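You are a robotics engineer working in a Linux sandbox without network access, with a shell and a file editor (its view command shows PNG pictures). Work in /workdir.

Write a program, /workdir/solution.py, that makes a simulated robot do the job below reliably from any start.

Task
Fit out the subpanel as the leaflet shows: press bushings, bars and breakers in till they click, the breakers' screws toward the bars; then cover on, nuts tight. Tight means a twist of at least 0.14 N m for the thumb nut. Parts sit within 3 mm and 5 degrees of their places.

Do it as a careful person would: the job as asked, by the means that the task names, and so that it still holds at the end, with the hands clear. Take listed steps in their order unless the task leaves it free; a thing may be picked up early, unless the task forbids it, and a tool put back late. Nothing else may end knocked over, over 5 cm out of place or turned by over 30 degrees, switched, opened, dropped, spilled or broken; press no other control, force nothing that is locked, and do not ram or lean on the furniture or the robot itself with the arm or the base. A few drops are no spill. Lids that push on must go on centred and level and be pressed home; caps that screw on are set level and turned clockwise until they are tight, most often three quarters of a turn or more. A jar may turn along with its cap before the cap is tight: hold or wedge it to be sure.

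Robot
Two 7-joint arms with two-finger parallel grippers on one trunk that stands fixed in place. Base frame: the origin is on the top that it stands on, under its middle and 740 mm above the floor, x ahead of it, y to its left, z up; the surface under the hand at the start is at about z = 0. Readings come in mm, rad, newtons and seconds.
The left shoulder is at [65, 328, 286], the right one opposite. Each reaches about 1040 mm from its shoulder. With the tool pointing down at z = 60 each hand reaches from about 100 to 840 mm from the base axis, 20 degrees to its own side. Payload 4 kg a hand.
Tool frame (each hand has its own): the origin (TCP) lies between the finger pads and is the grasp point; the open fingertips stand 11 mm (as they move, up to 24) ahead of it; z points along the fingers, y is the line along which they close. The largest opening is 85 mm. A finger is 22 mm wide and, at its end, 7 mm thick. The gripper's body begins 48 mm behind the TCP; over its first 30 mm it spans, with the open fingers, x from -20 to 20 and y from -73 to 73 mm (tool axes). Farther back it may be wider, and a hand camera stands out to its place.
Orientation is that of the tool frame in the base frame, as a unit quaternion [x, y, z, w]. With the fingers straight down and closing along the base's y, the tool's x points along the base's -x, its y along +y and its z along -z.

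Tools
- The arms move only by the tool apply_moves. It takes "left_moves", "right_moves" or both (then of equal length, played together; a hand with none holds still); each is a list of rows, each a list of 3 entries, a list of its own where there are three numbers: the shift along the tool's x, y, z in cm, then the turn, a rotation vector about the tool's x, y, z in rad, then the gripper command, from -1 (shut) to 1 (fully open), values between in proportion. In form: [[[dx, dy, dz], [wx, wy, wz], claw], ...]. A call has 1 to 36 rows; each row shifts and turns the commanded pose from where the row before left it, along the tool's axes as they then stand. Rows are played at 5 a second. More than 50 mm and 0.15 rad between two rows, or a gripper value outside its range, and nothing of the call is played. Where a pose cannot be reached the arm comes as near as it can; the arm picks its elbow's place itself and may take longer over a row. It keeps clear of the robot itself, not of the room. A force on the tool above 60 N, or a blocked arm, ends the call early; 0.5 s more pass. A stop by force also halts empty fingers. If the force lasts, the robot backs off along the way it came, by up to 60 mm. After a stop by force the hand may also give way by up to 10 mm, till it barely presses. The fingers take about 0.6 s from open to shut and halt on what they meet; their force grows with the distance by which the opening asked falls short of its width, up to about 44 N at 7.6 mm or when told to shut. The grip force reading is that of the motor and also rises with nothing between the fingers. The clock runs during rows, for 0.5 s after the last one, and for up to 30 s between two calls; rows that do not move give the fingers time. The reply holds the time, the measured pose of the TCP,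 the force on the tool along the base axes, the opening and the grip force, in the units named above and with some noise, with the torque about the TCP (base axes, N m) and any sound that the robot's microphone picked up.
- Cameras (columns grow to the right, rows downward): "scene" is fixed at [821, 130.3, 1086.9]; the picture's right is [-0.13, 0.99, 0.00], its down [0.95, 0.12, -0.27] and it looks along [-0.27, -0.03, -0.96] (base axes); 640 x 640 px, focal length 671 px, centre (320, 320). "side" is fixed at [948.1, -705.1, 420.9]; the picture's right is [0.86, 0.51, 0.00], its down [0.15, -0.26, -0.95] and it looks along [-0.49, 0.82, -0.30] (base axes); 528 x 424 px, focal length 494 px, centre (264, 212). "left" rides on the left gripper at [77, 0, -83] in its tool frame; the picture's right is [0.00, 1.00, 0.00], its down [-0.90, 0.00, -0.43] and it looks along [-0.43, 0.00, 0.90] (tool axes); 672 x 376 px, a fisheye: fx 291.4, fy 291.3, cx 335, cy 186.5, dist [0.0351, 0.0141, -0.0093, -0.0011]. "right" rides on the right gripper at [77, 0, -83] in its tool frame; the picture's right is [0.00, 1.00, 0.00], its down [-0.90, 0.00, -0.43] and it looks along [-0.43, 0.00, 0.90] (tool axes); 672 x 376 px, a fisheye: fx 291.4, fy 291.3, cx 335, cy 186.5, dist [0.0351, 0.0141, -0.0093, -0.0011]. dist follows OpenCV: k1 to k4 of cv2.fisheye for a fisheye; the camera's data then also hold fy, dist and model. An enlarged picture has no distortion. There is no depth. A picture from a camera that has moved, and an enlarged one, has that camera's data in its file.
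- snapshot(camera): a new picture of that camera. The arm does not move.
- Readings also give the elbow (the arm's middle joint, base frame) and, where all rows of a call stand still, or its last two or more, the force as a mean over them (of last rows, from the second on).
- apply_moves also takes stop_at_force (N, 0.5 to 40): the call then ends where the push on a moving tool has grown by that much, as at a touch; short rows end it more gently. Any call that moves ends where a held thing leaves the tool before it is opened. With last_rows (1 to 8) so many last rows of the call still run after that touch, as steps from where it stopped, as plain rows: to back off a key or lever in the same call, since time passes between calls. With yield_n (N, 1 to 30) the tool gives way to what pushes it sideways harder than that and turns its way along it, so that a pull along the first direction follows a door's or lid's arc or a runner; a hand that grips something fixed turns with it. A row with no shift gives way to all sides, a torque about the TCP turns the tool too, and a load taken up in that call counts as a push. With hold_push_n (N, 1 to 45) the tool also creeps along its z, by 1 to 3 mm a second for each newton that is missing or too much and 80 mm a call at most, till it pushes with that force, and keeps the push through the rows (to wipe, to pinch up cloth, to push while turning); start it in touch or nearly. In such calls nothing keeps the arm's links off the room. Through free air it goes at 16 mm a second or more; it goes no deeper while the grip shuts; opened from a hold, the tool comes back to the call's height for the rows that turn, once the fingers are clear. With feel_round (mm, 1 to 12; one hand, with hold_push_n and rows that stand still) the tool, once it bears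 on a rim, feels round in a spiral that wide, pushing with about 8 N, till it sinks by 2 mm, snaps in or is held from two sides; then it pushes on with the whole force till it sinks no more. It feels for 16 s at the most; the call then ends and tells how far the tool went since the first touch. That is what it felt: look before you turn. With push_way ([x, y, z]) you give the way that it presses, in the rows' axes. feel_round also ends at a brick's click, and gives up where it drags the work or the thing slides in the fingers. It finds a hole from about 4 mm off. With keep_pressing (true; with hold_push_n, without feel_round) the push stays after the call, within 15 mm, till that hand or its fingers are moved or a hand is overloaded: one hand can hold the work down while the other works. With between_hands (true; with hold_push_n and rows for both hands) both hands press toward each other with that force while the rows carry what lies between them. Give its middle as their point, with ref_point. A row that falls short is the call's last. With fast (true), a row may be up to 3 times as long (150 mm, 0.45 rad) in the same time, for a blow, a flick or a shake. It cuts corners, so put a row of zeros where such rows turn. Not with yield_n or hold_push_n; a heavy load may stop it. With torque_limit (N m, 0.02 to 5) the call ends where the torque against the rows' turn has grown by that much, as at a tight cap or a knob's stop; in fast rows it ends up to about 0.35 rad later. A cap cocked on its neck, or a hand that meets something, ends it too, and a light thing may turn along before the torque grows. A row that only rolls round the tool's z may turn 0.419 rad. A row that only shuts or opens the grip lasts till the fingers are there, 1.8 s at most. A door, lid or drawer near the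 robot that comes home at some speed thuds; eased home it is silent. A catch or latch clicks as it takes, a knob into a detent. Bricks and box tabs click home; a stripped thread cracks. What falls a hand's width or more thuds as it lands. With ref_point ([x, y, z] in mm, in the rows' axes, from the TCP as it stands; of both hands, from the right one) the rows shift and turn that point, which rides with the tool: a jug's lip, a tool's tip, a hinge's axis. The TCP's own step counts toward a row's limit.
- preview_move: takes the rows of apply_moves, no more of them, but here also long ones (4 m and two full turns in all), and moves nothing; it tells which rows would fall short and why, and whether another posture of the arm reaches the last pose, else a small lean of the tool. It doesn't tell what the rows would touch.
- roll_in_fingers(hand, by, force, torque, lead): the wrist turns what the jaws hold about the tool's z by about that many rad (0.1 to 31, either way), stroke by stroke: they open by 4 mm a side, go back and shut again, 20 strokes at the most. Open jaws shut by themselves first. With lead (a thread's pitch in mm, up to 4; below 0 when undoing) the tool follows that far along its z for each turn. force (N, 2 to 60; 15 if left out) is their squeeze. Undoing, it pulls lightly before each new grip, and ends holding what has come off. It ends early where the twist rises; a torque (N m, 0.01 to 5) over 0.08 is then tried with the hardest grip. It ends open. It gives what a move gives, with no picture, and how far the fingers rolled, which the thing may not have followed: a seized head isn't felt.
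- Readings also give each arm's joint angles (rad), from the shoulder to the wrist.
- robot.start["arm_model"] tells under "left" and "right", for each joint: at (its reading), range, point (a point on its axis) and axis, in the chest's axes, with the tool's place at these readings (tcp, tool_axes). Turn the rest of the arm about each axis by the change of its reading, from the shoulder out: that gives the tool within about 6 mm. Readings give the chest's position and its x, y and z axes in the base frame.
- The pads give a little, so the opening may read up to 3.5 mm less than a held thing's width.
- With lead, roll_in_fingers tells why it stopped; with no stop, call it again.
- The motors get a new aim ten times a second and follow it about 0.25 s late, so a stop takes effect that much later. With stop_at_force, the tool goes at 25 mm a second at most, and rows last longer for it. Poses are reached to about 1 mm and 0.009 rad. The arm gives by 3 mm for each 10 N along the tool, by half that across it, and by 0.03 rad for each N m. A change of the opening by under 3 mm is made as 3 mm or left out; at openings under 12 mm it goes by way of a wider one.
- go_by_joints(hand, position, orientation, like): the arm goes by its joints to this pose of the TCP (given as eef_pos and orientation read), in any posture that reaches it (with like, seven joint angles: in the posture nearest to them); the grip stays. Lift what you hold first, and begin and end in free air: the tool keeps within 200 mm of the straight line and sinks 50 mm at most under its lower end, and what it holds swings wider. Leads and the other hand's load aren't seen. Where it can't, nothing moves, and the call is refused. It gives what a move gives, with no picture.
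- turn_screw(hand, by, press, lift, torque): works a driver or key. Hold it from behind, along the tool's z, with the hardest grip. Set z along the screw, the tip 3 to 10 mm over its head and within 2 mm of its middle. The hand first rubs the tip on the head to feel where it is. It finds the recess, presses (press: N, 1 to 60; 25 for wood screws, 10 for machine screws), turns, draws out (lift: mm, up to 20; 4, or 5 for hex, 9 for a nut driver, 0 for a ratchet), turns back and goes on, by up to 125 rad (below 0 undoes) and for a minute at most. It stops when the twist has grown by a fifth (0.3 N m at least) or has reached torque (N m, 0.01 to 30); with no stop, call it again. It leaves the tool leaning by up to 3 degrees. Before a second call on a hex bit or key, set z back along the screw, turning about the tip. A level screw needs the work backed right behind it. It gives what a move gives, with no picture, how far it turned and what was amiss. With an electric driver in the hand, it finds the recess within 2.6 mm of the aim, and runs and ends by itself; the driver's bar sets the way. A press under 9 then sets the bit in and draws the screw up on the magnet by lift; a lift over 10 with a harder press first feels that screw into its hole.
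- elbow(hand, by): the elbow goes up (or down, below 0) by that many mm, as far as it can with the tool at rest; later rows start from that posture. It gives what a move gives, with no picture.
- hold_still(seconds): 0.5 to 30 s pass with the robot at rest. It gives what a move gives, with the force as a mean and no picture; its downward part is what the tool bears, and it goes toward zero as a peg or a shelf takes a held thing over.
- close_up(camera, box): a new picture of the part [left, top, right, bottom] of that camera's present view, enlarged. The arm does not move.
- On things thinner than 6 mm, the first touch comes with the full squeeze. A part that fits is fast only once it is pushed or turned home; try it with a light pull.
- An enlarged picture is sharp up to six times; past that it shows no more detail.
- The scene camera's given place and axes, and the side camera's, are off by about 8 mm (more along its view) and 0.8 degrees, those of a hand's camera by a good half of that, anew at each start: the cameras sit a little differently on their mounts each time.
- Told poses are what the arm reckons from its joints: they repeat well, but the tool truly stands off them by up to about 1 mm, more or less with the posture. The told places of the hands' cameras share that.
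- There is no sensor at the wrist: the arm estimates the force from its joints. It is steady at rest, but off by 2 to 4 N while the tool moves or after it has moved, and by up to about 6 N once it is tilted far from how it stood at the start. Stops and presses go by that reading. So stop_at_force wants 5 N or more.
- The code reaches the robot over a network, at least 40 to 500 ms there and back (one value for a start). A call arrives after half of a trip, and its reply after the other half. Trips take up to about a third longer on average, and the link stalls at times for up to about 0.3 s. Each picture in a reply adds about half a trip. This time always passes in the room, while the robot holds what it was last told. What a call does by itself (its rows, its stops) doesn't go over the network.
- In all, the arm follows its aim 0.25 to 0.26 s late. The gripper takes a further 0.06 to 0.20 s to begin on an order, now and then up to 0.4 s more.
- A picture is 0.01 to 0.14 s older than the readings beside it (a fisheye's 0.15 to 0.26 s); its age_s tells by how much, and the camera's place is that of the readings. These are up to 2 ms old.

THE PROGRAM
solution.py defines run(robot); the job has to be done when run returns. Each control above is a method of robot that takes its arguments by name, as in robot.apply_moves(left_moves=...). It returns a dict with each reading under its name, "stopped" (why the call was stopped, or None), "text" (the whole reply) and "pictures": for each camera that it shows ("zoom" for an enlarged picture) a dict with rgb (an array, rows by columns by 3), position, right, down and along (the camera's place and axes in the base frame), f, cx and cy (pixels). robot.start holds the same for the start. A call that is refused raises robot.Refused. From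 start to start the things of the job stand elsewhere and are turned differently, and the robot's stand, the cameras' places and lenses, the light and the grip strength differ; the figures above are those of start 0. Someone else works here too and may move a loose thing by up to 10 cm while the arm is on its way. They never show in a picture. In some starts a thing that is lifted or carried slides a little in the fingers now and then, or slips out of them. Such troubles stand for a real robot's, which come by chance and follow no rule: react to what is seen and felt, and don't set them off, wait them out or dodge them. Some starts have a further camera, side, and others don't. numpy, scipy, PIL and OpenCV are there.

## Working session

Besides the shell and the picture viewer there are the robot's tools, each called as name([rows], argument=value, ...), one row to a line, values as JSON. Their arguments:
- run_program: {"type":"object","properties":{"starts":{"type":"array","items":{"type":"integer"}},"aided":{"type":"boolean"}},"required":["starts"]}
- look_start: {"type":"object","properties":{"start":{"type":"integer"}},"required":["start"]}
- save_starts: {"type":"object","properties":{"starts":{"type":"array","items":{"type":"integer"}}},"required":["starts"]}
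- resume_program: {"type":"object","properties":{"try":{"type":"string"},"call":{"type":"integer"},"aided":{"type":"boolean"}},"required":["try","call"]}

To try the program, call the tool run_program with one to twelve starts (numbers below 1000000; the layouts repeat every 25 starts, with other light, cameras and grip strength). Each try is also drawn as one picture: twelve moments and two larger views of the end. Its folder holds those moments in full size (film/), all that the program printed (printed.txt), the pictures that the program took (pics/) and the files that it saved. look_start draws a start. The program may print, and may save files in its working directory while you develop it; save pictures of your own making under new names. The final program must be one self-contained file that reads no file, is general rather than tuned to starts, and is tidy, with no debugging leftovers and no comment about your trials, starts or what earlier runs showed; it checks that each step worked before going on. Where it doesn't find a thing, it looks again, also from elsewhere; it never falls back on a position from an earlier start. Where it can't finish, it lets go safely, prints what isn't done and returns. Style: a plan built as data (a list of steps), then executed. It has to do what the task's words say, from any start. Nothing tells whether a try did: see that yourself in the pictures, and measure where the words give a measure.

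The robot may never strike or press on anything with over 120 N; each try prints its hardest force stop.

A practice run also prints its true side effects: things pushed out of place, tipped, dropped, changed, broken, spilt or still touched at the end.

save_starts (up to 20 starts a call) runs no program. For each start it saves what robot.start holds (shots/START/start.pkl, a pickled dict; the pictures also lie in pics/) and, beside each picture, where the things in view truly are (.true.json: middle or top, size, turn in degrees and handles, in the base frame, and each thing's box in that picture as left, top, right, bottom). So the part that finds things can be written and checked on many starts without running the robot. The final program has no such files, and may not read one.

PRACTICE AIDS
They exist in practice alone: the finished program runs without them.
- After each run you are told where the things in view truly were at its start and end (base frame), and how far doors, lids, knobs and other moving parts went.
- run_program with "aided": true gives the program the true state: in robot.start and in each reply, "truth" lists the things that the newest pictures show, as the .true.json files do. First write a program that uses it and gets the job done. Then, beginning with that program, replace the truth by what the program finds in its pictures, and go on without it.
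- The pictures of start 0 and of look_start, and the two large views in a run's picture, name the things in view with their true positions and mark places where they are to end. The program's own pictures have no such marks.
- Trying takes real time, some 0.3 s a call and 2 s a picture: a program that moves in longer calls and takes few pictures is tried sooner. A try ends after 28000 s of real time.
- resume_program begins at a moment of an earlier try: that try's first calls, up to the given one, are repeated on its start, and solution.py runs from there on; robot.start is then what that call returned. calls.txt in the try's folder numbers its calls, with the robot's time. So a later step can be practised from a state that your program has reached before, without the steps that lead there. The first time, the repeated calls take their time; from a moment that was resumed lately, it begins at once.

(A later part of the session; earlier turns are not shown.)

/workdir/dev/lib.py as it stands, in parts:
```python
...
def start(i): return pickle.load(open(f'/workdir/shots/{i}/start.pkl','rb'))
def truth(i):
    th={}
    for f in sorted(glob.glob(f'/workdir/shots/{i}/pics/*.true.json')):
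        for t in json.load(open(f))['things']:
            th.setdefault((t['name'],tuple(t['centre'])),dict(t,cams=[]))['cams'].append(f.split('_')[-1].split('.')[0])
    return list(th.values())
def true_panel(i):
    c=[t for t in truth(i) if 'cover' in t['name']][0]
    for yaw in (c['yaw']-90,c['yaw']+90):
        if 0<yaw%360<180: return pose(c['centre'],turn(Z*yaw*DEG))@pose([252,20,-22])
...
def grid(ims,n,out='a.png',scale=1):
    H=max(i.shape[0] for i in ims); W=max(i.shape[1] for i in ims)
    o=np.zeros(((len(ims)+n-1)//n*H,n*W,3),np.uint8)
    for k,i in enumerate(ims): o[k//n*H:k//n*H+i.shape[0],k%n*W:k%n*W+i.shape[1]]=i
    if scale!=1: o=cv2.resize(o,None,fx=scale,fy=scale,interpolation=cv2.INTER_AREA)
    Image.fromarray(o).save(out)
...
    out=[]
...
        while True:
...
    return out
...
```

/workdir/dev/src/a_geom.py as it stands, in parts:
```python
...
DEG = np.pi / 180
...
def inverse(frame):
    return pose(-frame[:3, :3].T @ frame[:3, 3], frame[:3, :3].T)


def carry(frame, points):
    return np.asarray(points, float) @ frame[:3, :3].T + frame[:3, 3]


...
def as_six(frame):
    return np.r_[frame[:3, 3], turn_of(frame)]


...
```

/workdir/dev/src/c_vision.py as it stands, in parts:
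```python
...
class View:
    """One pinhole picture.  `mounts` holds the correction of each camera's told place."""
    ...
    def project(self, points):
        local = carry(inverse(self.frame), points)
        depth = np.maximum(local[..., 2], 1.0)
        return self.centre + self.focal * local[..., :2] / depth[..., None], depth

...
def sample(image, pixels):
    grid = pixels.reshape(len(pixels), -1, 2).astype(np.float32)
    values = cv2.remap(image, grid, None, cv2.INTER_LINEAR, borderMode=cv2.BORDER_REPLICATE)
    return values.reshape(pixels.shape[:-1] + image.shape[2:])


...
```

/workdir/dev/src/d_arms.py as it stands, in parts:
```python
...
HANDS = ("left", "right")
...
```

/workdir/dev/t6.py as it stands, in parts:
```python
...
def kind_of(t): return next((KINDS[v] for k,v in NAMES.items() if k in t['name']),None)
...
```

```bash
cd /workdir/dev; cat src/d_arms.py src/e_cameras.py; cat lib.py x_common.py build.py
```

```text
# ---------------------------------------------------------------- the arms

HANDS = ("left", "right")
FINGERS_DOWN = np.diag([-1.0, 1.0, -1.0])
ROW_MM, ROW_RAD = 45.0, 0.14


class Arm:
    """The joints of one arm: where they put the tool, and how they follow it."""

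    def __init__(self, start, hand):
        model = start["arm_model"][hand]
        chest = pose(start["chest position"], np.array(start["chest axes"]).T)
        self.zero, self.range = np.array(model["at"]), np.array(model["range"])
        self.points, self.axes = carry(chest, model["point"]), unit(np.array(model["axis"])) @ chest[:3, :3].T
        self.tool = chest @ pose(model["tcp"], turn(turn_of(np.array(model["tool_axes"]).T)))
        self.twists = np.zeros((7, 4, 4))
        for twist, point, axis in zip(self.twists, self.points, self.axes):
            twist[:3, :3] = np.cross(np.eye(3), axis)
            twist[:3, 3] = -twist[:3, :3] @ point
        self.squares = self.twists @ self.twists
        self.shoulder = np.r_[self.points[0, :2], self.points[1, 2]]

    def chain(self, angles):
        """The tool's frame, and a point and the direction of each joint's axis."""
        change = (angles - self.zero)[:, None, None]
        moves = np.eye(4) + np.sin(change) * self.twists + (1 - np.cos(change)) * self.squares
        for k in range(1, 7):
            moves[k] = moves[k - 1] @ moves[k]
        points = (moves[:, :3, :3] @ self.points[..., None])[..., 0] + moves[:, :3, 3]
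        return moves[6] @ self.tool, points, (moves[:, :3, :3] @ self.axes[..., None])[..., 0]

    def follow(self, angles, goal, raise_elbow=False, rounds=4):
        """The joint angles after the tool has gone to the goal, or None if it does not get there."""
        angles = np.array(angles, float)
        for _ in range(rounds):
            tool, points, axes = self.chain(angles)
            error = np.r_[(goal[:3, 3] - tool[:3, 3]) / 1000, cv2.Rodrigues(goal[:3, :3] @ tool[:3, :3].T)[0].ravel()]
            if np.abs(error).max() < 2e-3 and not (raise_elbow and abs(angles[2]) > 0.03):
                return angles
            arms = (tool[:3, 3] - points) / 1000
            linear = axes[:, [1, 2, 0]] * arms[:, [2, 0, 1]] - axes[:, [2, 0, 1]] * arms[:, [1, 2, 0]]
            rates = np.vstack([linear.T, axes.T] + [np.eye(7)[2]] * raise_elbow)
            error = np.r_[error, [-angles[2]] * raise_elbow]
            change = rates.T @ np.linalg.solve(rates @ rates.T + 1e-5 * np.eye(len(rates)), error)
            angles += change * min(1.0, 0.5 / (np.abs(change).max() + 1e-9))
        return None

    def slack(self, angles):
        """How far the joints are from their ends and the elbow from being straight."""
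        return min((angles - self.range[:, 0]).min(), (self.range[:, 1] - angles).min(), angles[3] - 0.3)

    def posture(self, goal):
        """The joint angles that reach the goal with the elbow up, or None."""
        wrist = goal[:3, 3] - 309.5 * goal[:3, 2] - self.shoulder
        if not 235 < np.linalg.norm(wrist) < 730:
            return None
        angles = np.array([0, 0.5, 0, 1.5, 0, 1.1, 0])
        tool = self.chain(angles)[0]
        angles[0] = self.axes[0, 2] * (heading(wrist) - heading(tool[:3, 3] - self.shoulder))
        tool, _, axes = self.chain(angles)
        angles[6] = swing_and_twist(tool, goal)[1] * np.sign(axes[6] @ tool[:3, 2])
        angles = self.follow(angles, goal, True, 14)
        return None if angles is None else (angles + np.pi) % (2 * np.pi) - np.pi

    def links(self, angles):
        """Blocks round the upper arm and the forearm."""
        points = self.chain(angles)[1]
        ends = np.r_[np.linspace(points[1], points[3], 6)[1:], np.linspace(points[3], points[5], 5)[1:]]
        return np.c_[ends, np.full((len(ends), 3), 48.0), np.tile(np.eye(3).ravel(), (len(ends), 1))]


def swing_and_twist(start, goal):
    """The least turn that brings one z onto the other, and the roll about z that is then left."""
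    axis = np.cross(start[:3, 2], goal[:3, 2])
    swing = unit(axis) * np.arctan2(np.linalg.norm(axis), start[:3, 2] @ goal[:3, 2])
    return swing, heading((turn(swing) @ start[:3, :3]).T @ goal[:3, 0])


def fingers_down(place, yaw):
    """The tool pointing down, with its x, the camera's side, toward `yaw`."""
    return pose(place, turn(Z * (yaw + np.pi)) @ FINGERS_DOWN)


def line(start, goal, step=ROW_MM):
    distance, angle = gap(start, goal)
    count = int(max(distance / step, angle / ROW_RAD)) + 1
    rotation = turn_of(inverse(start) @ goal)
    return [pose(start[:3, 3] + share * (goal - start)[:3, 3], start[:3, :3] @ turn(share * rotation))
            for share in np.arange(1, count + 1) / count]


def arc(start, goal, centre, height, long_way):
    """Up to a height, round the centre and down again, turning the tool on the level stretch."""
    ends = [shifted(frame, Z * max(0.0, height - frame[2, 3])) for frame in (start, goal)]
    swing, twist = swing_and_twist(*ends)
    twist -= long_way * 2 * np.pi * np.sign(twist)
    a, b = (np.r_[np.linalg.norm(p[:2] - centre[:2]), heading(p - centre), p[2]] for p in (ends[0][:3, 3], ends[1][:3, 3]))
    length = np.linalg.norm((b - a) * [1, max(a[0], b[0]), 1])
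    count = int(max(length / ROW_MM, np.hypot(np.linalg.norm(swing), twist) / ROW_RAD)) + 1
    frames = line(start, ends[0]) if ends[0][2, 3] > start[2, 3] else []
    for share in np.arange(1, count + 1) / count:
        radius, angle, z = a + share * (b - a)
        frames.append(pose((centre[0] + radius * np.cos(angle), centre[1] + radius * np.sin(angle), z),
                           turn(share * swing) @ start[:3, :3] @ turn(share * twist * Z)))
    return frames + (line(ends[1], goal) if ends[1][2, 3] > goal[2, 3] else [])


class Trouble(Exception):
    """A step did not go as it should; it may work when tried afresh."""


class Rig:
    """The robot's calls, in frames and millimetres."""

    def __init__(self, robot):
        self.robot, self.reading = robot, robot.start
        self.arms = {hand: Arm(robot.start, hand) for hand in HANDS}
        self.asked = {hand: 85.0 for hand in HANDS}

    def call(self, name, **arguments):
        try:
            reply = getattr(self.robot, name)(**arguments)
        except self.robot.Refused as refusal:
            raise Trouble(f"{name} was refused: {refusal}") from None
        if "left_eef_pos" in reply:
            self.reading = reply
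        return reply

    def tool(self, hand):
        return pose(self.reading[f"{hand}_eef_pos"], Rotation.from_quat(self.reading[f"{hand}_orientation"]).as_matrix())

    def joints(self, hand):
        return np.array(self.reading[f"{hand}_joint angles"])

    def width(self, hand):
        return self.reading[f"{hand}_grip_width"]

    def force(self, hand):
        return np.array(self.reading[f"{hand}_contact_force"])

    def play(self, hand, frames, opening=None, **options):
        """Moves the tool through the frames; gives the last reply."""
        if opening is not None:
            self.asked[hand] = float(np.clip(opening, 0, 85))
        before, rows = self.tool(hand), []
        for frame in frames:
            step = inverse(before) @ frame
            rows.append([list(step[:3, 3] / 10), list(turn_of(step)), self.asked[hand] / 42.5 - 1])
            before = frame
        for first in range(0, len(rows), 36):
            reply = self.call("apply_moves", **{f"{hand}_moves": rows[first:first + 36]}, **options)
            if reply["stopped"]:
                break
        return reply

    def go(self, hand, goal, opening=None, step=ROW_MM, **options):
        return self.play(hand, line(self.tool(hand), goal, step), opening, **options)

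    def grip(self, hand, opening):
        return self.play(hand, [self.tool(hand)], opening)

    def by_joints(self, hand, goal, like):
        return self.call("go_by_joints", hand=hand, position=list(goal[:3, 3]), like=list(like),
                         orientation=list(Rotation.from_matrix(goal[:3, :3]).as_quat()))

    def route(self, hand, goal, body, obstacles):
        """The cheapest free way to the goal, as stretches between which the elbow is raised."""
        arm, start = self.arms[hand], self.tool(hand)
        ways = [arc(start, goal, arm.shoulder, height, long_way)
                for height in (0, 190, 260, 350) for long_way in (False, True)]
        for frames in sorted(ways, key=len):
            angles, stretches = self.joints(hand), [[]]
            blocks = [body(frame) for frame in frames]
            needed = min(12.0, distances(np.r_[body(start), blocks[-1]], obstacles).min() - 1)
            if distances(np.concatenate(blocks), obstacles).min() < needed:
                continue
            for before, frame in zip([start] + frames, frames):
                after = arm.follow(angles, frame)
                if after is None or arm.slack(after) < 0.04 or abs(after[2] * np.sin(after[1])) > 0.5:
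                    angles = arm.follow(angles, before, True, 14)
                    after = None if angles is None else arm.follow(angles, frame)
                    stretches.append([])
                if after is None or arm.slack(after) < 0.03 or distances(arm.links(after), obstacles).min() < 0:
                    break
                angles = after
                stretches[-1].append(frame)
            else:
                return stretches
        return None

    def travel(self, hand, goal, body, obstacles, opening=None):
        stretches = self.route(hand, goal, body, obstacles)
        if stretches is None:
            raise Trouble(f"the {hand} hand has no free way")
        for number, frames in enumerate(stretches):
            if number:
                self.call("elbow", hand=hand, by=300)
            if frames and self.play(hand, frames, opening)["stopped"]:
                raise Trouble(f"the {hand} hand was stopped: {self.reading['stopped']}")
class Cameras:
    """Takes enlarged pictures of places in the room."""

    def __init__(self, rig):
        self.rig, self.lenses = rig, rig.robot.start["pictures"]
        self.mounts = {camera: np.eye(4) for camera in ("scene", *HANDS)}
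        self.seats = {hand: inverse(rig.tool(hand)) @ told_frame(self.lenses[hand]) for hand in HANDS}

    def frame(self, camera):
        told = self.rig.tool(camera) @ self.seats[camera] if camera in HANDS else told_frame(self.lenses[camera])
        return told @ self.mounts[camera]

    def pixels(self, camera, points):
        lens, local = self.lenses[camera], carry(inverse(self.frame(camera)), points)
        angle = np.arctan2(np.linalg.norm(local[:, :2], axis=1), local[:, 2])
        radius = np.tan(angle)
        if lens.get("model") == "fisheye":
            radius = angle * np.polyval([*lens["dist"][::-1], 1], angle ** 2)
        return [lens["cx"], lens["cy"]] + lens["f"] * radius[:, None] * unit(local[:, :2])

    def look(self, camera, points):
        """A picture that just takes in the points, as far as the camera sees them."""
        size = np.array(self.lenses[camera]["rgb"].shape[1::-1])
        pixels = np.clip(self.pixels(camera, points), 0, size)
        half = np.clip(np.ptp(pixels, axis=0).max() / 2, size.max() / 12, size.min() / 2)
        centre = np.clip((pixels.min(0) + pixels.max(0)) / 2, half, size - half)
        reply = self.rig.call("close_up", camera=camera, box=[int(v) for v in np.r_[centre - half, centre + half]])
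        screens = [(hand_shape(round(self.rig.width(hand)), hand != camera), self.rig.tool(hand), 2.0)
                   for hand in HANDS]
        return View(camera, reply["pictures"]["zoom"], self.mounts, screens)

    def aim(self, hand, target, distance, axes):
        """The tool's frame, with these axes, that has the target in the middle of the hand's picture."""
        return pose(target - axes @ carry(self.seats[hand], distance * Z), axes)

    def align(self, hand, sightings):
        """Sets the camera's mount so that all its sightings of the panel agree; gives the panel's frame."""
        def misfit(values):
            mount, panel = as_frame(values[:6]), sightings[0][1] @ as_frame(values[6:])
            errors = [as_six(inverse(panel) @ told @ mount @ inverse(told) @ seen) for told, seen in sightings]
            return np.r_[np.ravel(errors / np.array([0.4, 0.4, 0.6, 0.003, 0.003, 0.002])),
                         values[:6] / [6, 6, 6, 0.01, 0.01, 0.01], panel[2, 3] - BOARD_TOP, panel[2, :2] / 0.002]

        solution = least_squares(misfit, np.zeros(12))
        if np.abs(solution.fun).max() > 6:
            raise Trouble(f"the {hand} camera's pictures of the panel disagree")
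        self.mounts[hand] = as_frame(solution.x[:6])
        return sightings[0][1] @ as_frame(solution.x[6:])
import glob,pickle,json,sys,time,os
from PIL import Image
for _f in sorted(glob.glob('/workdir/dev/src/*.py')): exec(compile(open(_f).read(),_f,'exec'))
np.set_printoptions(precision=2,suppress=True,linewidth=170)
def start(i): return pickle.load(open(f'/workdir/shots/{i}/start.pkl','rb'))
def truth(i):
    th={}
    for f in sorted(glob.glob(f'/workdir/shots/{i}/pics/*.true.json')):
        for t in json.load(open(f))['things']:
            th.setdefault((t['name'],tuple(t['centre'])),dict(t,cams=[]))['cams'].append(f.split('_')[-1].split('.')[0])
    return list(th.values())
def true_panel(i):
    c=[t for t in truth(i) if 'cover' in t['name']][0]
    for yaw in (c['yaw']-90,c['yaw']+90):
        if 0<yaw%360<180: return pose(c['centre'],turn(Z*yaw*DEG))@pose([252,20,-22])
def draw(v,items,up=1,gam=.7,others=()):
    im=(255*(cv2.resize(v.rgb,None,fx=up,fy=up,interpolation=cv2.INTER_CUBIC)/255.)**gam).astype(np.uint8)
    for it in items:
        shape,frame=it[:2]
        i=visible_edges(v,shape,frame,others); uv=v.project(carry(frame,shape.points[i]))[0]
        for u in (uv+.5)*up-.5: cv2.circle(im,tuple(np.round(u*16).astype(int)),12,(255,0,255),-1,cv2.LINE_AA,4)
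        if len(it)>2 and len(uv): cv2.putText(im,it[2],(int(uv[:,0].min()*up),int(uv[:,1].min()*up-3)),0,.45,(0,0,0),3); cv2.putText(im,it[2],(int(uv[:,0].min()*up),int(uv[:,1].min()*up-3)),0,.45,(255,255,0),1)
    return im
def grid(ims,n,out='a.png',scale=1):
    H=max(i.shape[0] for i in ims); W=max(i.shape[1] for i in ims)
    o=np.zeros(((len(ims)+n-1)//n*H,n*W,3),np.uint8)
    for k,i in enumerate(ims): o[k//n*H:k//n*H+i.shape[0],k%n*W:k%n*W+i.shape[1]]=i
    if scale!=1: o=cv2.resize(o,None,fx=scale,fy=scale,interpolation=cv2.INTER_AREA)
    Image.fromarray(o).save(out)
def records(f):
    out=[]
    with open(f,'rb') as h:
        while True:
            try: d=pickle.load(h)
            except EOFError: break
            out+=d if isinstance(d,list) else [d]
    return out
def view_of(d,mounts):
    p=dict(d['pic'])
    if 'jpg' in p: p['rgb']=cv2.imdecode(p['jpg'],1)
    return View(d['cam'],p,mounts,[(hand_shape(round(w),h!=d['cam']),d[h],2.) for h,w in zip(HANDS,d['w'])])
import time
np.set_printoptions(precision=2,suppress=True,linewidth=170)
FAR=np.array([[0,0,-500,1,1,1,1,0,0,0,1,0,0,0,1.]])
def trav(r,h,G,o=None,obs=FAR):
    st=r.route(h,G,hand_shape(85).blocks,obs)
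    if st is None:
        print('no route'); r.by_joints(h,G,r.arms[h].posture(G)); return
    for k,fr in enumerate(st):
        if k: r.call('elbow',hand=h,by=300); print('  elbow',r.joints(h))
        if fr: r.play(h,fr,o)
def settle(r,h,G):
    for k in range(2):
        d,a=gap(r.tool(h),G)
        if d<.3 and a<.003: break
        r.go(h,G)
def rep(r,h,tag,G=None):
    x=r.reading; e=(r.tool(h)[:3,3]-G[:3,3]) if G is not None else r.tool(h)[:3,3]
    ex=[l for l in x['text'].splitlines() if not l.startswith(('left_','right_','chest','time_s','left j','right j','truth'))]
    print(f"{x['time_s']:.0f} {tag}",e,(turn_of(r.tool(h)@inverse(G))/DEG) if G is not None else '','F',r.force(h),'w',r.width(h),(x['stopped'] or '')[17:70],' | '.join(e for e in ex if 'stopped in' not in e)[:400])
import pickle
DATA=[]
def keep(r,name,v,**k):
    DATA.append(dict(name=name,cam=v.camera,pic=dict(jpg=cv2.imencode('.png',v.rgb)[1],f=v.focal,cx=v.centre[0]+.5,cy=v.centre[1]+.5,position=v.told[:3,3],right=v.told[:3,0],down=v.told[:3,1],along=v.told[:3,2]),left=r.tool('left'),right=r.tool('right'),w=(r.width('left'),r.width('right')),**k))
    pickle.dump(DATA[-1],open('data.pkl','ab'))
def ball(c,r): return np.array(c)+r*np.r_[np.eye(3),-np.eye(3)]
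import sys,glob,os
os.chdir(os.path.dirname(os.path.abspath(__file__)))
def source(extra=()):
    return '\n\n'.join(open(f).read().rstrip('\n')+'\n' for f in sorted(glob.glob('src/*.py'))+list(extra))
if __name__=='__main__':
    open('../solution.py','w').write(source(sys.argv[1:]))
    print(len(open('../solution.py').read().splitlines()),'lines')
```

```bash
cd /workdir/dev; cat x4.py; echo ------; cat x2.py; echo -----; cat x3.py; echo ------; cat t6.py; echo -----; cat prep.py; ls ../runs ../shots
```

```text
def run(robot):
    import sys; sys.stdout=open('log.txt','w',buffering=1)
    r=Rig(robot); t0=time.time(); c=Cameras(r); S=panel_shape(); print('start',t0%10000)
    def park(h):
        az=65*DEG*(1 if h=='left' else -1); a=r.arms[h]
        return fingers_down(np.r_[a.shoulder[:2]+430*np.array([np.cos(az),np.sin(az)]),350],az)
    for h in HANDS:
        q=r.joints(h)
        if q[1]<0:
            r.go(h,shifted(r.tool(h),Z*(380-r.tool(h)[2,3]))); r.by_joints(h,park(h),r.arms[h].posture(park(h)))
        else:
            r.go(h,shifted(r.tool(h),Z*(350-r.tool(h)[2,3])))
            trav(r,h,park(h))
        rep(r,h,'parked',park(h)); print(r.joints(h))
    v=View('scene',r.call('snapshot',camera='scene')['pictures']['scene'],c.mounts); keep(r,'scene',v)
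    m=np.array([450,0,BOARD_TOP])
    out=[fit(S,F,[v],[8,6,5,4,3,3,2],[30,30,15,.01,.01,.2]) for sc,F in search(v,S,turned_about(S,np.eye(3),m,4*DEG),pose(m+Z*25),300,3,6)]
    P=max(out,key=lambda F:agreement(S,F,[v],reach=3)[0])
    def sight(cam):
        v=c.look(cam,carry(P,S.corners)); keep(r,'panel_'+cam,v)
        F=search(v,S,[P@spin(Z*a*DEG) for a in(-3,-1.5,0,1.5,3)],shifted(P,Z*20),45,1.5,1)[0][1]
        F=fit(S,F,[v],[5,4,3,3,2,2,1.5,1,1],[30,30,30,.03,.03,.1]); print(cam,agreement(S,F,[v]))
        return v.told,F
    told,seen=sight('scene'); Ps=[]
    for h in HANDS:
        az=heading(P[:3,3]-r.arms[h].shoulder); sg=1 if h=='left' else -1; ss=[]
        for yaw,lean in((70,0),(0,-22),(-70,0)):
            G=c.aim(h,P[:3,3]+Z*25,270,turn(Z*(az+sg*yaw*DEG))@turn(Y*lean*DEG)@fingers_down((0,0,0),0)[:3,:3])
            if not ss: trav(r,h,shifted(G,Z*(350-G[2,3])))
            trav(r,h,G); ss.append(sight(h))
        Ps.append(c.align(h,ss)); print(h,as_six(c.mounts[h])*[1,1,1,1e3,1e3,1e3],as_six(Ps[-1])*[1,1,1,1e3,1e3,1/DEG],[as_six(inverse(Ps[-1])@t@c.mounts[h]@inverse(t)@s)[:3].round(1).tolist() for t,s in ss])
        r.go(h,shifted(r.tool(h),Z*(350-r.tool(h)[2,3]))); trav(r,h,park(h))
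    P=pose(np.mean([p[:3,3] for p in Ps],0),turn(Z*heading(Ps[0][:3,0]+Ps[1][:3,0])))
    c.mounts['scene']=inverse(told)@P@inverse(seen)@told; print('scene',as_six(c.mounts['scene'])*[1,1,1,1e3,1e3,1e3])
    for x,y,w in((-250,-90,150),(0,-150,130),(280,-140,130),(280,70,130),(0,250,260),(470,-80,130),(470,130,130)):
        keep(r,'tile',c.look('scene',carry(P,np.r_[circle(x,y,w*1.15,0,8),circle(x,y,w,60,8)])),mounts=dict(c.mounts),P=P)
    leaf=Shape().block(-340,290,0,340,-5,0).done().blocks(P@pose([0,143,-14],turn(X*57*DEG)))
    obs=np.r_[leaf,Shape().block(-400,480,-300,100,-14,66).done().blocks(P)]
    th=[t for t in robot.start['truth'] if 'breaker' in t['name'] or 'bar' in t['name']] if isinstance(robot.start['truth'],list) else []
    for k in('nut','bush','cover'): th+=[t for t in robot.start['truth'] if k in t['name']][:1]
    th.sort(key=lambda t:carry(inverse(P),t['centre'])[0]*-1)
    rng=np.random.default_rng(0)
    for t in th:
        h='left'; p=np.array(t['centre'],float); big='cover' in t['name']
        if big: r.go(h,shifted(r.tool(h),Z*(350-r.tool(h)[2,3]))); trav(r,h,park(h)); h='right'
        az=heading(p-r.arms[h].shoulder); y0=rng.uniform(-60,60)
        for lean,yaw in product((0,15,30,-15,-30,-45),(y0,0,60,-60,110,-110)):
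            G=c.aim(h,p,300 if big else 195,turn(Z*az)@turn(-Y*lean*DEG)@fingers_down((0,0,0),yaw*DEG)[:3,:3]); q=r.arms[h].posture(G)
            if q is not None and r.arms[h].slack(q)>.15 and distances(hand_shape(85).blocks(G),obs).min()>8 and r.route(h,G,hand_shape(85).blocks,obs):
                try: r.travel(h,G,hand_shape(85).blocks,obs)
                except Trouble as e: print(e)
                rep(r,h,t['name']+' %d %d'%(lean,yaw),G)
                keep(r,'close',c.look(h,ball(p,170 if big else 85)),truth=t); break
        else: print('no view',t)
    print('end',time.time()%10000,r.reading['time_s'])
------
def gr(tip,app,close,w):
    app,close=np.array(app,float),np.array(close,float)
    return pose(np.array(tip)-app*fingertip(w),np.c_[np.cross(close,app),close,app])
def run(robot):
    r=Rig(robot); t0=time.time(); c=Cameras(r)
    P=pose([433.6,50.2,14],turn(Z*np.pi/2))
    G=fingers_down([560,300,250],0); r.by_joints('left',G,r.arms['left'].posture(G))
    def pick(h,F,g,w,o):
        G=F@g
        trav(r,h,G@pose([0,0,-60]),o); r.go(h,G@pose([0,0,-20])); r.go(h,G); rep(r,h,'at',G)
        r.grip(h,0); rep(r,h,'shut',G)
        r.go(h,shifted(G,Z*110))
    def put(h,name,T,grip,w,push):
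        G=T@grip
        trav(r,h,shifted(G,Z*65)); keep(r,name+'_hover',c.look(h,ball(T[:3,3]+Z*40,130)),grip=grip,T=T)
        r.go(h,shifted(G,Z*12)); settle(r,h,shifted(G,Z*12))
        r.go(h,shifted(G,-Z*4),step=3,stop_at_force=7); rep(r,h,'touch',G)
        if push: r.play(h,[r.tool(h)]*3,hold_push_n=push); rep(r,h,'push',G)
    def hand_over(name,gA,gB,wA,wB,at):
        a,b=gA[:3,2],gB[:3,2]
        src=np.c_[unit(a+b),unit(a-b),np.cross(unit(a+b),unit(a-b))]; dst=np.c_[-Z,-Y,np.cross(-Z,-Y)]
        W=pose(at,dst@src.T)
        print(r.arms['left'].posture(W@gA),r.arms['right'].posture(W@gB))
        trav(r,'left',W@gA); rep(r,'left','giver',W@gA)
        trav(r,'right',W@gB@pose([0,0,-50]),wB+16); rep(r,'right','recv',W@gB)
        keep(r,name+'_recv',c.look('right',ball(at,70)),W=r.tool('left')@inverse(gA))
        r.go('right',W@gB,step=15); rep(r,'right','in',W@gB)
        keep(r,name+'_side',c.look('scene',ball(at,100)))
        r.grip('right',0); rep(r,'right','shut',W@gB); rep(r,'left','  giver',W@gA)
        r.grip('left',wA+13); r.go('left',W@gA@pose([0,0,-60]),step=25); rep(r,'left','away',W@gA); rep(r,'right','has',W@gB)
        trav(r,'left',fingers_down([500,400,200],0))
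    F=pose([523,451.2,12.4],turn(Z*-31*DEG)@turn(Y*-np.pi/2))
    gA=gr([-9,0,22],-X,Y,72); gA=gA if (F@gA)[0,0]>0 else gr([-9,0,22],-X,-Y,72)
    print((F@gA).round(2))
    pick('left',F,gA,72,85)
    gB=gr([0,0,45],-Z,-Y,44); gB=gB if gB[0,0]<0 else gr([0,0,45],-Z,Y,44)
    hand_over('brk',gA,gB,72,44,np.array([500,220,200.]))
    put('right','brk',P@pose([slot_x(3),0,12]),gB,44,40); r.grip('right',56); r.go('right',shifted(r.tool('right'),Z*90)); print('real',time.time()-t0)
    F=pose([653.2,363.7,21.2],turn(np.array([-89.84,-30.41,28.63])*DEG)); print(F.round(2))
    s=np.sign(-F[2,1])
    gA=gr([0,s*4,11],s*Y,X,56); gA=gA if (F@gA)[0,0]>0 else gr([0,s*4,11],s*Y,-X,56)
    pick('left',F,gA,56,68)
    gB=gr([0,0,10],-Z,Y,12.2); gB=gB if gB[1,0]*s>0 else gr([0,0,10],-Z,-Y,12.2)
    gB=gr([0,0,10],-Z,Y,12.2); gB=gB if (P@gB)[1,0]>0 else gr([0,0,10],-Z,-Y,12.2)
    hand_over('bar',gA,gB,56,12.2,np.array([520,220,200.]))
    put('right','bar',P@pose([70,-69,6.7]),gB,12.2,22); r.grip('right',22); r.go('right',shifted(r.tool('right'),Z*110)); print('real',time.time()-t0)
    F=pose([453.6,-201.8,26],turn(Z*np.pi)); g=gr([0,-56,3.5],-Z,Y,12); g=g if (F@g)[0,0]>0 else gr([0,-56,3.5],-Z,-Y,12)
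    r.call('hold_still',seconds=.5); print(r.reading['right_mean force'])
    pick('right',F,g,12,28)
    r.call('hold_still',seconds=.5); print(r.reading['right_mean force'],r.reading['right_ft_torque'],r.width('right'))
    put('right','cover',P@pose([0,0,55.5]),g,12,0)
    keep(r,'coveron',c.look('right',ball(P[:3,3]+Z*55,150)))
    r.grip('right',26); r.go('right',shifted(r.tool('right'),Z*80)); trav(r,'right',fingers_down([400,-350,200],0)); print('real',time.time()-t0)
    g=fingers_down([0,0,3+fingertip(20)],-np.pi/2)
    pick('left',pose([601.6,79.2,14],turn(Z*np.pi/2)),g,20,32)
    T=P@pose([108,82,69]); put('left','nut',T,g,20,0)
    for k in range(3):
        x=r.call('roll_in_fingers',hand='left',by=12,force=20,torque=.2,lead=.8); rep(r,'left','roll',T@g); print('real',time.time()-t0)
    r.go('left',shifted(r.tool('left'),Z*80))
    keep(r,'nuton',c.look('left',ball(T[:3,3],40)))
    r.call('snapshot',camera='scene')
-----
def run(robot):
    r=Rig(robot); t0=time.time(); h='left'; r.asked[h]=0
    G=r.tool(h)
    def say(t):
        rep(r,h,t); print('   yaw %.2f'%heading(r.tool(h)[:3,0]),'tq',r.reading['left_ft_torque'],r.joints(h),'real %.0f'%(time.time()-t0))
    def roll(by,**k):
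        n=int(abs(by)/.41)+1
        r.call('apply_moves',left_moves=[[[0,0,0],[0,0,by/n],r.asked[h]/42.5-1]]*n,**k)
    say('start')
    r.go(h,shifted(G,-Z*10),step=2,stop_at_force=6); say('touch')
    r.play(h,[r.tool(h)]*3,hold_push_n=6); say('push')
    roll(3,hold_push_n=6,torque_limit=.2); say('roll')
    for k in range(2):
        r.grip(h,32); say('open')
        roll(-5); say('back')
        r.grip(h,0); say('shut')
        roll(2.5,hold_push_n=6,torque_limit=.2); say('roll')
        roll(2.5,hold_push_n=6,torque_limit=.2); say('roll')
    r.grip(h,32)
    r.go('left',shifted(r.tool('left'),Z*60))
    r.call('snapshot',camera='scene')
------
from lib import *
NAMES={'bush':'bushing','nut':'nut','neutral':'neutral bar','ground':'ground bar','double':'60 A breaker','white':'30 A breaker','grey':'20 A breaker','black':'15 A breaker','cover':'cover','leaflet':'leaflet'}
def kind_of(t): return next((KINDS[v] for k,v in NAMES.items() if k in t['name']),None)
if __name__=='__main__':
  ims=[]; stats={}
  for i in (3,4,12):
    M,P=pickle.load(open(f'../runs/011_start{i}/cal.pkl','rb')); V=[view_of(d,M) for d in records(f'../runs/011_start{i}/data.pkl') if d['name']=='tile']
    ground=BENCH.blocks(P); items={}
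    for t in truth(i):
        k=kind_of(t)
        if k is None or k.name in('leaflet',): continue
        c=np.array(t['centre']); v=min(V[:4]+V[5:],key=lambda v:np.abs(v.project(c)[0]-320).max()); S=k.shape; t0=time.time()
        pl=np.r_[c[:2],14]
        g=[f for r,sp in k.rests for f in turned_about(S,r,pl,min(3/S.radius*2,.3),sp)]
        res=search(v,S,g,pose(pl+Z*20),12,1.5,4); t1=time.time(); out=[]
        for sc,F in res:
            sight=unit(carry(F,S.middle)-v.frame[:3,3])
            for rs in((5,4,3,3),(3,2,2,1.5,1.5)):
                F=fit(S,settled(S,F,sight,ground),[v],rs,[10,10,2,.15,.15,.2])
            out.append((agreement(S,F,[v])[0],sc,F))
        out.sort(key=lambda o:-o[0]); F=out[0][2]
        print(i,k.name,t['tilt'],round(np.degrees(np.arccos(F[2,2]))),carry(F,S.middle)-c,np.array([o[:2] for o in out]).ravel(),'%.2f %.2f'%(t1-t0,time.time()-t1))
        items.setdefault(v,[]).append((S,F,'%s %.2f'%(k.name[:4],out[0][0])))
        for l,x in zip(*patch_tones(v,S,F)): stats.setdefault((k.colours[l],l),[]).append(x)
    ims+=[draw(v,items.get(v,[])) for v in V[2:4]]
  for k,x in stats.items():
    x=np.array(x); print(k,len(x),np.percentile(np.c_[np.degrees(np.arctan2(x[:,1],x[:,0])),np.hypot(x[:,0],x[:,1]),x[:,2]],[15,50,85],axis=0).T.ravel())
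  grid(ims[0::2]+ims[1::2],3)
-----
from lib import *
class FakeCams(Cameras):
    def __init__(s): s.mounts={k:np.eye(4) for k in('scene',)+HANDS}
def prep(folder):
    c=FakeCams(); M=c.mounts; S=PANEL
    R=records(folder+'/data.pkl'); v=view_of(R[0],M)
    m=np.array([450,0,BOARD_TOP])
    sc,P=best_fit(S,[F for _,F in search(v,S,turned_about(S,np.eye(3),m,4*DEG),pose(m+Z*25),300,3,6)],[v],[8,6,5,4,3,3,3],[30,30,.1,.01,.01,.2])
    ss={k:[] for k in M}; o=[]
    for d in R[1:]:
        if d['name'].startswith('panel'):
            v=view_of(d,M); a,F=sight_panel(v,P); ss[d['cam']].append((v.told,F)); o.append(a)
    Ps=[c.align(h,ss[h]) for h in HANDS if len(ss[h])==3]
    P=pose(np.mean([p[:3,3] for p in Ps],0),turn(Z*heading(sum(p[:3,0] for p in Ps))))
    told,seen=ss['scene'][0]; M['scene']=inverse(told)@P@inverse(seen)@told
    print(folder,np.array(o),[(as_six(inverse(true_panel(int(folder.split('start')[1])%25))@p)*[1,1,1,1e3,1e3,1e3]).round(1).tolist() for p in Ps])
    pickle.dump((M,P),open(folder+'/cal.pkl','wb'))
if __name__=='__main__':
    for f in sys.argv[1:]: t=time.time(); prep(f)
    print(time.time()-t)
../runs:
003_start2
004_start0
005_start0
006_start0
007_start0
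008_start0
009_start0
010_start1
010_start12
010_start2
010_start5
011_start1
011_start12
011_start2
011_start3
011_start4
011_start5

../shots:
0
1
10
11
12
13
14
15
16
17
18
19
2
20
21
22
23
24
3
4
5
6
7
8
9
```

View /workdir/start0/pics/000_scene.png

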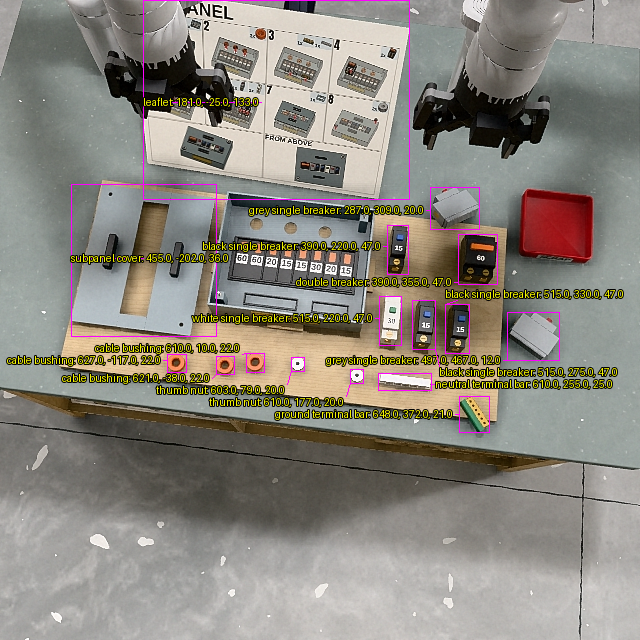

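```bash
cd /workdir/dev; cat > t7.py <<'E'
from lib import *
from t6 import kind_of
print(truth(0)[0])
for i in range(25):
    P=true_panel(i); o=[]
    for t in truth(i):
        k=kind_of(t)
        if k is None or k.name in('leaflet','cover'): continue
        p=carry(inverse(P),t['centre'])
        if t['tilt']>3: o.append('%s(%d,%d,%d)t%d'%(k.name[:3].strip(),*p,t['tilt']))
    s=start(i)
    print(i,as_six(P)[[0,1,5]]*[1,1,1/DEG],len(truth(i)),' '.join(o))
E
python t7.py
```

```text
{'name': 'subpanel cover', 'centre': [455.0, -202.0, 36.0], 'size': [250.0, 200.0, 20.0], 'yaw': 180.0, 'tilt': 0, 'foot_top_z': [26.0, 46.0], 'box': [45, 86, 153, 218], 'cams': ['left', 'right', 'scene', 'side']}
0 [435.  50.  90.] 16 gro(322,-213,7)t94 20(259,148,6)t101 20(417,-61,-2)t90
1 [413.67 -10.95 135.  ] 16 gro(387,-157,-7)t94 20(373,-80,9)t104
2 [449.05  46.33  45.  ] 16 neu(217,-198,7)t94 gro(337,-164,7)t94 20(289,139,7)t104 15(381,-58,7)t90 30(157,-54,12)t90 20(373,39,7)t115 15(279,-71,12)t90
3 [435.  50.  90.] 16 neu(30,-137,7)t94 gro(284,-234,-7)t94 20(376,-87,8)t77 15(403,4,-2)t90
4 [435.  50.  90.] 16 neu(286,-195,7)t94 gro(371,-230,-7)t94 20(176,16,12)t90 15(389,8,5)t73 15(272,143,7)t100 20(382,-66,7)t90 15(271,-77,12)t90
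5 [414.05  10.33  45.  ] 16 neu(301,-163,7)t94 60(300,60,25)t90 20(223,90,12)t90 15(402,-75,-2)t90 30(206,-124,12)t90 20(340,-56,12)t90 15(218,4,12)t90
6 [435.  50.  90.] 16 gro(77,-239,0)t108 15(350,-93,12)t90 15(272,130,10)t75 20(393,9,2)t83
7 [435.  50.  90.] 16 gro(203,-229,3)t99 20(243,109,12)t90 20(404,20,4)t98
8 [435. -50.  90.] 16 neu(224,-174,7)t94 gro(348,-185,7)t94 60(301,75,25)t90 20(378,-39,8)t80
9 [435.  50.  90.] 16 gro(200,-227,4)t107 60(311,94,25)t90 20(218,59,12)t90 15(413,-82,-2)t90
10 [435. -50.  90.] 16 gro(403,-130,-7)t94 15(172,16,12)t90 20(379,-16,6)t111
11 [414.05  10.33  45.  ] 16 gro(424,-133,-7)t94 60(304,83,25)t90 15(296,-10,12)t90 30(96,-132,12)t90 20(399,-31,-2)t90
12 [413.67 -10.95 135.  ] 16 neu(236,-172,7)t94 gro(318,-125,7)t94 60(300,74,25)t90 15(387,-22,7)t95 15(176,70,12)t90 30(160,-70,12)t90 20(382,-99,8)t83 15(317,-41,12)t90
13 [414.05  10.33  45.  ] 16 neu(187,-169,7)t94 gro(293,-226,3)t59 15(304,-41,12)t90 15(180,26,12)t90 20(389,4,6)t72
14 [435. 150.  90.] 16 neu(292,-141,7)t94 gro(402,-114,-7)t94 15(249,-55,12)t90 20(355,-58,12)t90 15(395,8,6)t92
15 [414.05  10.33  45.  ] 16 neu(250,-174,7)t94 20(262,146,7)t97 15(288,-44,12)t90 15(219,51,12)t90 20(409,-8,-2)t90
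16 [414.05  10.33  45.  ] 16 neu(223,-146,7)t94 gro(399,-133,-7)t94 20(286,141,8)t78 15(262,-45,12)t90 15(184,15,12)t90 15(405,-3,-2)t90
17 [414.05  10.33  45.  ] 16 neu(279,-129,7)t94 gro(301,-211,7)t94 20(281,129,9)t66 15(345,-88,12)t90 15(187,46,12)t90 20(377,5,6)t112
18 [435. -50.  90.] 16 neu(201,-153,7)t94 gro(242,-215,7)t94 20(247,45,12)t90 15(267,-44,12)t90 20(402,-18,4)t98 15(343,-100,12)t90
19 [449.05  46.33  45.  ] 16 neu(282,-168,7)t94 gro(283,-226,5)t88 60(304,79,25)t90 15(255,-69,12)t90 15(392,-40,-2)t90
20 [435. -50.  90.] 16 gro(310,-125,7)t94 20(250,116,12)t90 15(395,20,5)t90 15(180,75,12)t90 20(377,-50,7)t70
21 [414.05  10.33  45.  ] 16 neu(170,-53,7)t94 gro(238,-228,3)t120 20(268,146,5)t106 15(278,-51,12)t90 30(302,-189,12)t90 15(395,0,6)t90
22 [414.05  10.33  45.  ] 16 neu(232,-191,7)t94 gro(320,-236,-7)t94 15(387,16,2)t83 20(286,-44,12)t90
23 [414.05  10.33  45.  ] 16 neu(122,-195,7)t94 gro(382,-114,-7)t94 20(201,54,12)t90 15(298,-86,12)t90 15(288,138,8)t81 30(206,-133,12)t90 20(416,-38,-2)t90 15(223,-48,12)t90
24 [435. -50.  90.] 16 neu(212,-197,7)t94 gro(290,-231,-7)t94 15(403,8,4)t98 20(393,-100,-2)t90
```

```bash
cd /workdir/dev; cat > t8.py <<'E'
from lib import *
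ims=[]
for i in range(25):
    s=start(i); M={'scene':np.eye(4)}; v=View('scene',s['pictures']['scene'],M); P=true_panel(i)
    xs,ys=np.meshgrid(np.arange(-400,540,2.4),np.arange(230,-290,-2.4))
    px=v.project(carry(P,np.stack([xs,ys,xs*0+10],-1)))[0]
    im=sample(v.rgb,px).copy(); cv2.putText(im,str(i),(5,20),0,.7,(255,255,0),2); ims.append(im)
grid(ims,4,'a.png')
E
python t8.py
```

```text
(no output)
```

View /workdir/dev/a.png

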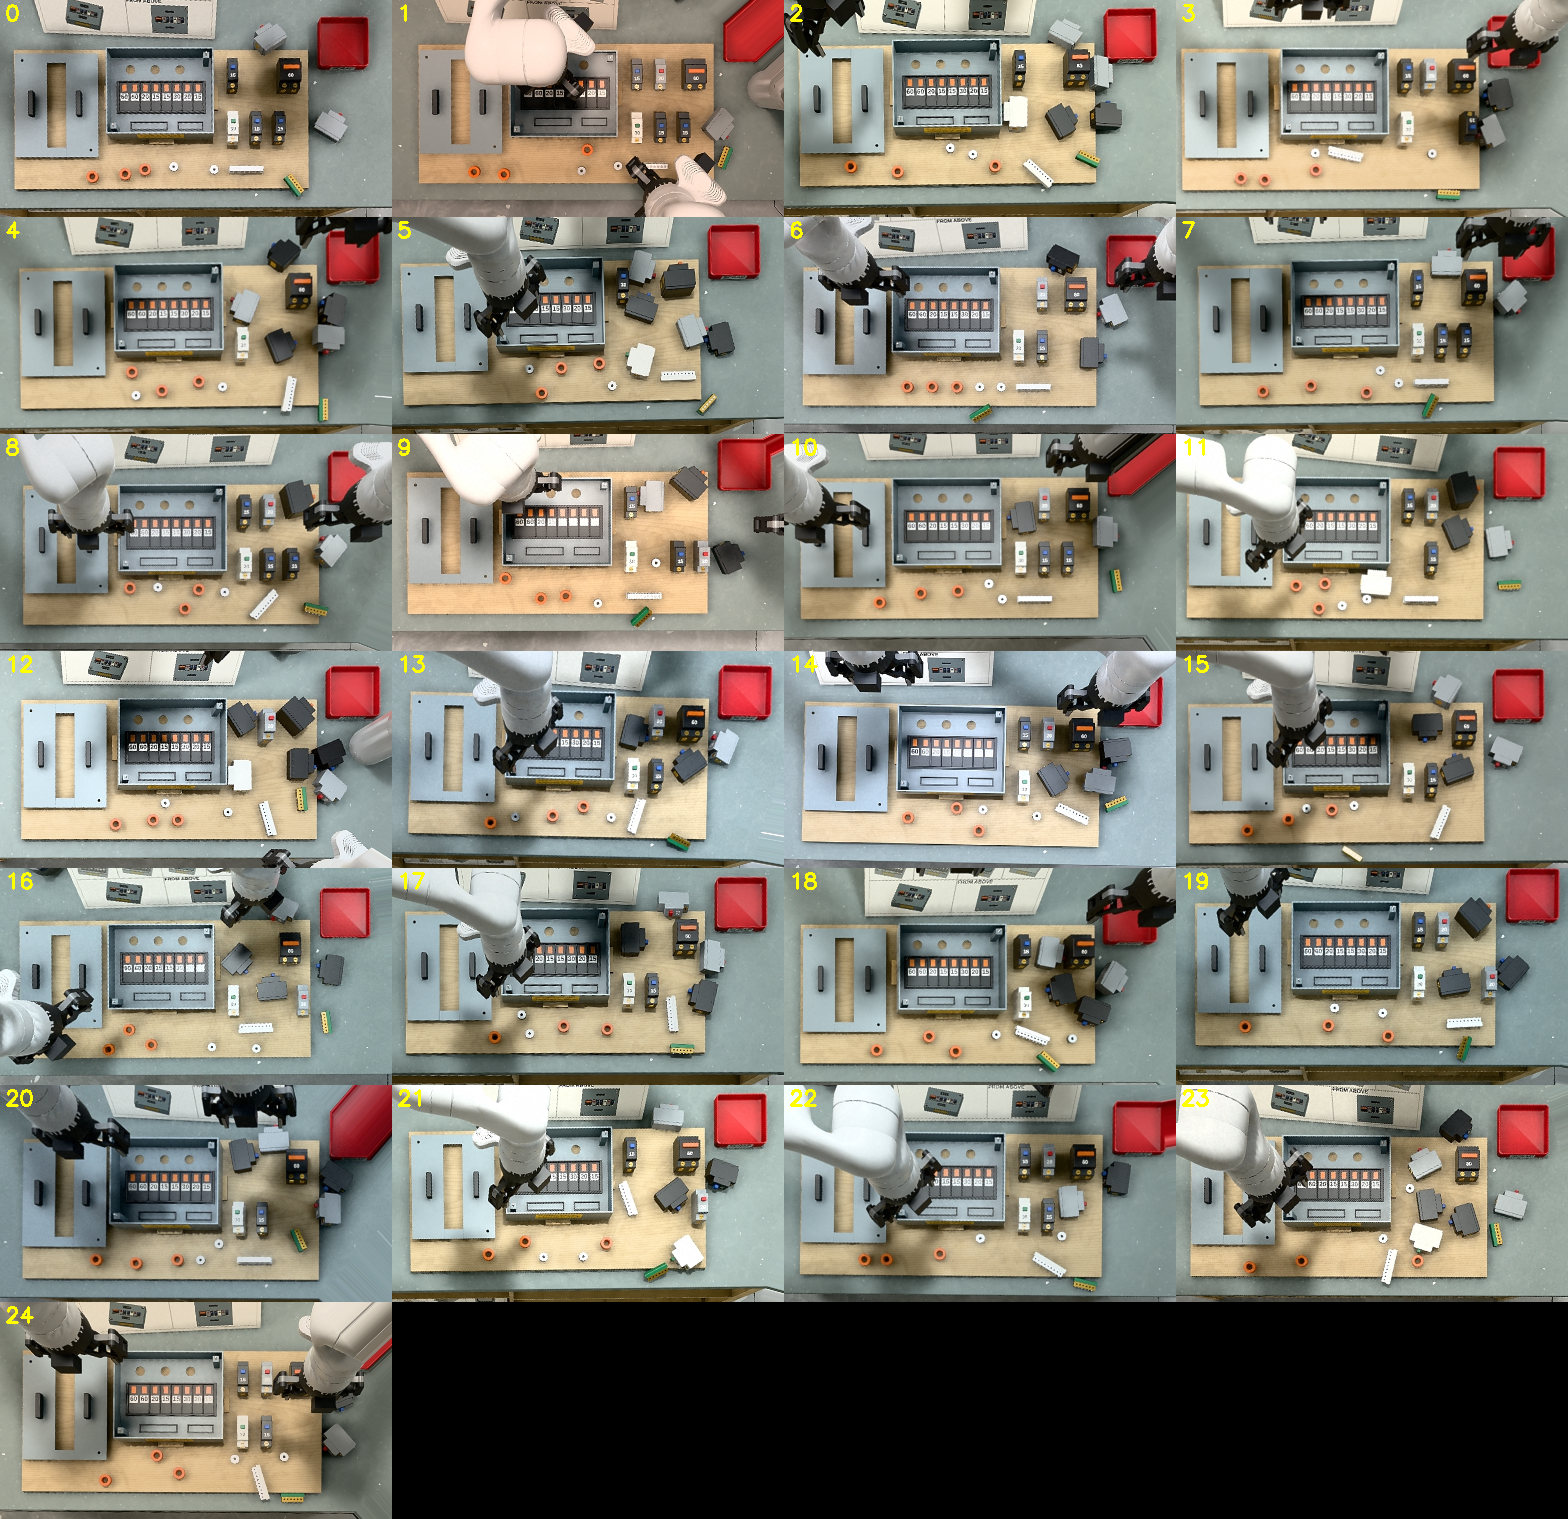

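```bash
cd /workdir/dev; df -h /workdir | tail -1; du -sh ../runs; python - <<'E'
from lib import *
for i in (0,1,5,12):
    for t in truth(i):
        if 'leaf' in t['name'] or 'tray' in t['name']: print(i,t, carry(inverse(true_panel(i)),t['centre']))
print(sorted({t['name'] for i in range(25) for t in truth(i)}))
R=records('../runs/011_start3/data.pkl')
for d in R[:16]:
    v=view_of(d,{k:np.eye(4) for k in ('scene',)+HANDS}); print(d['name'],v.size,round(v.focal),v.brightness.round(2))
E
ls ../runs/011_start3 ../runs/011_start3/pics | head -30; cat ../runs/011_start3/log.txt | head -20
```

```text
/dev/vda        252G  2.0G   80G   3% /
369M	../runs
0 {'name': 'leaflet', 'centre': [181.0, -25.0, 133.0], 'size': [420.0, 193.0, 265.0], 'yaw': 88.0, 'tilt': 0, 'foot_top_z': [0.0, 265.0], 'box': [-4, -158, 299, 104], 'cams': ['left', 'right', 'scene', 'side']} [-75. 254. 119.]
5 {'name': 'leaflet', 'centre': [292.0, 243.0, 133.0], 'size': [420.0, 193.0, 265.0], 'yaw': 45.0, 'tilt': 0, 'foot_top_z': [0.0, 265.0], 'box': [120, -142, 665, 197], 'cams': ['left', 'right', 'scene', 'side']} [ 78.22 250.82 119.  ]
12 {'name': 'leaflet', 'centre': [265.0, -226.0, 133.0], 'size': [420.0, 193.0, 265.0], 'yaw': 134.0, 'tilt': 0, 'foot_top_z': [0.0, 265.0], 'box': [-7, -113, 119, 125], 'cams': ['left', 'right', 'scene', 'side']} [-46.94 257.19 119.  ]
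['black single breaker', 'cable bushing', 'double breaker', 'grey single breaker', 'ground terminal bar', 'leaflet', 'neutral terminal bar', 'subpanel box', 'subpanel cover', 'thumb nut', 'white single breaker']
scene [640 640] 879 5.33
panel_scene [640 640] 2842 5.31
panel_left [672 672] 442 5.19
panel_left [672 672] 437 5.23
panel_left [672 672] 506 5.12
panel_right [672 672] 447 5.22
panel_right [672 672] 439 5.34
panel_right [672 672] 489 5.21
tile [640 640] 2692 5.38
tile [640 640] 3144 5.37
tile [640 640] 3215 5.36
tile [640 640] 3330 5.2
tile [640 640] 1670 5.37
tile [640 640] 3271 5.23
tile [640 640] 3390 5.19
close [672 672] 920 4.83
../runs/011_start3:
cal.pkl
calls.txt
data.pkl
film
film.png
log.txt
pics
printed.txt
solution.py

../runs/011_start3/pics:
000_left.json
000_left.png
000_right.json
000_right.png
000_scene.json
000_scene.png
000_side.json
000_side.png
008_scene.json
008_scene.png
009_zoom.json
009_zoom.png
013_zoom.json
013_zoom.png
016_zoom.json
016_zoom.png
021_zoom.json
021_zoom.png
start 1358.519577741623
  elbow [-0.65  0.27 -0.9   1.51  0.21  1.46  2.89]
10 parked [-0.73  0.29 -0.3 ] [-0.25 -0.03 -0.  ] F [-0.3 -1.   0.7] w 85.1  
[-1.04  0.28  0.14  1.39 -0.04  1.48  0.04]
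18 parked [-0.63 -0.79 -0.7 ] [ 0.13 -0.22  0.07] F [0.9 0.9 0.4] w 85.1  
[-0.46  0.38  1.03  1.41 -0.33  1.53  0.34]
scene (np.float64(0.9301663077031279), 1054)
left (np.float64(0.892339802523884), 1074)
left (np.float64(0.9078750397132259), 914)
  elbow [ 0.58  0.46 -0.23  1.64  0.14  0.94  0.68]
left (np.float64(0.8881621692392258), 915)
left [-2.1   1.02 -2.35 -0.92  3.51 -5.1 ] [435.24  51.62  13.94   0.61   0.24  89.56] [[0.2, -0.0, -0.1], [-0.2, 0.1, -0.2], [0.0, -0.1, 0.2]]
right (np.float64(0.8178266071618715), 863)
right (np.float64(0.6385702352779381), 1051)
right (np.float64(0.9034275921267232), 967)
right [ 5.87  3.02  4.16  3.82 -7.17 20.12] [435.23  50.23  13.78   4.31   4.45  88.24] [[0.2, -0.1, -0.2], [-0.3, -0.2, -0.6], [0.1, 0.3, 0.7]]
scene [-13.8   -2.01   7.25   8.84  23.82  20.89]
76 black single breaker 0 16 [-0.25  1.93 -1.51] [0.18 0.18 0.2 ] F [-0.8  0.   0.3] w 85.1  
79 grey single breaker 0 -27 [0.25 0.21 0.39] [ 0.34 -0.05 -0.21] F [-0.3  0.1  0.9] w 85.1  
81 black single breaker 0 -55 [ 0.34 -0.02  0.89] [-0.41 -0.06  0.12] F [ 0.4  0.9 -2.5] w 85.1  
```

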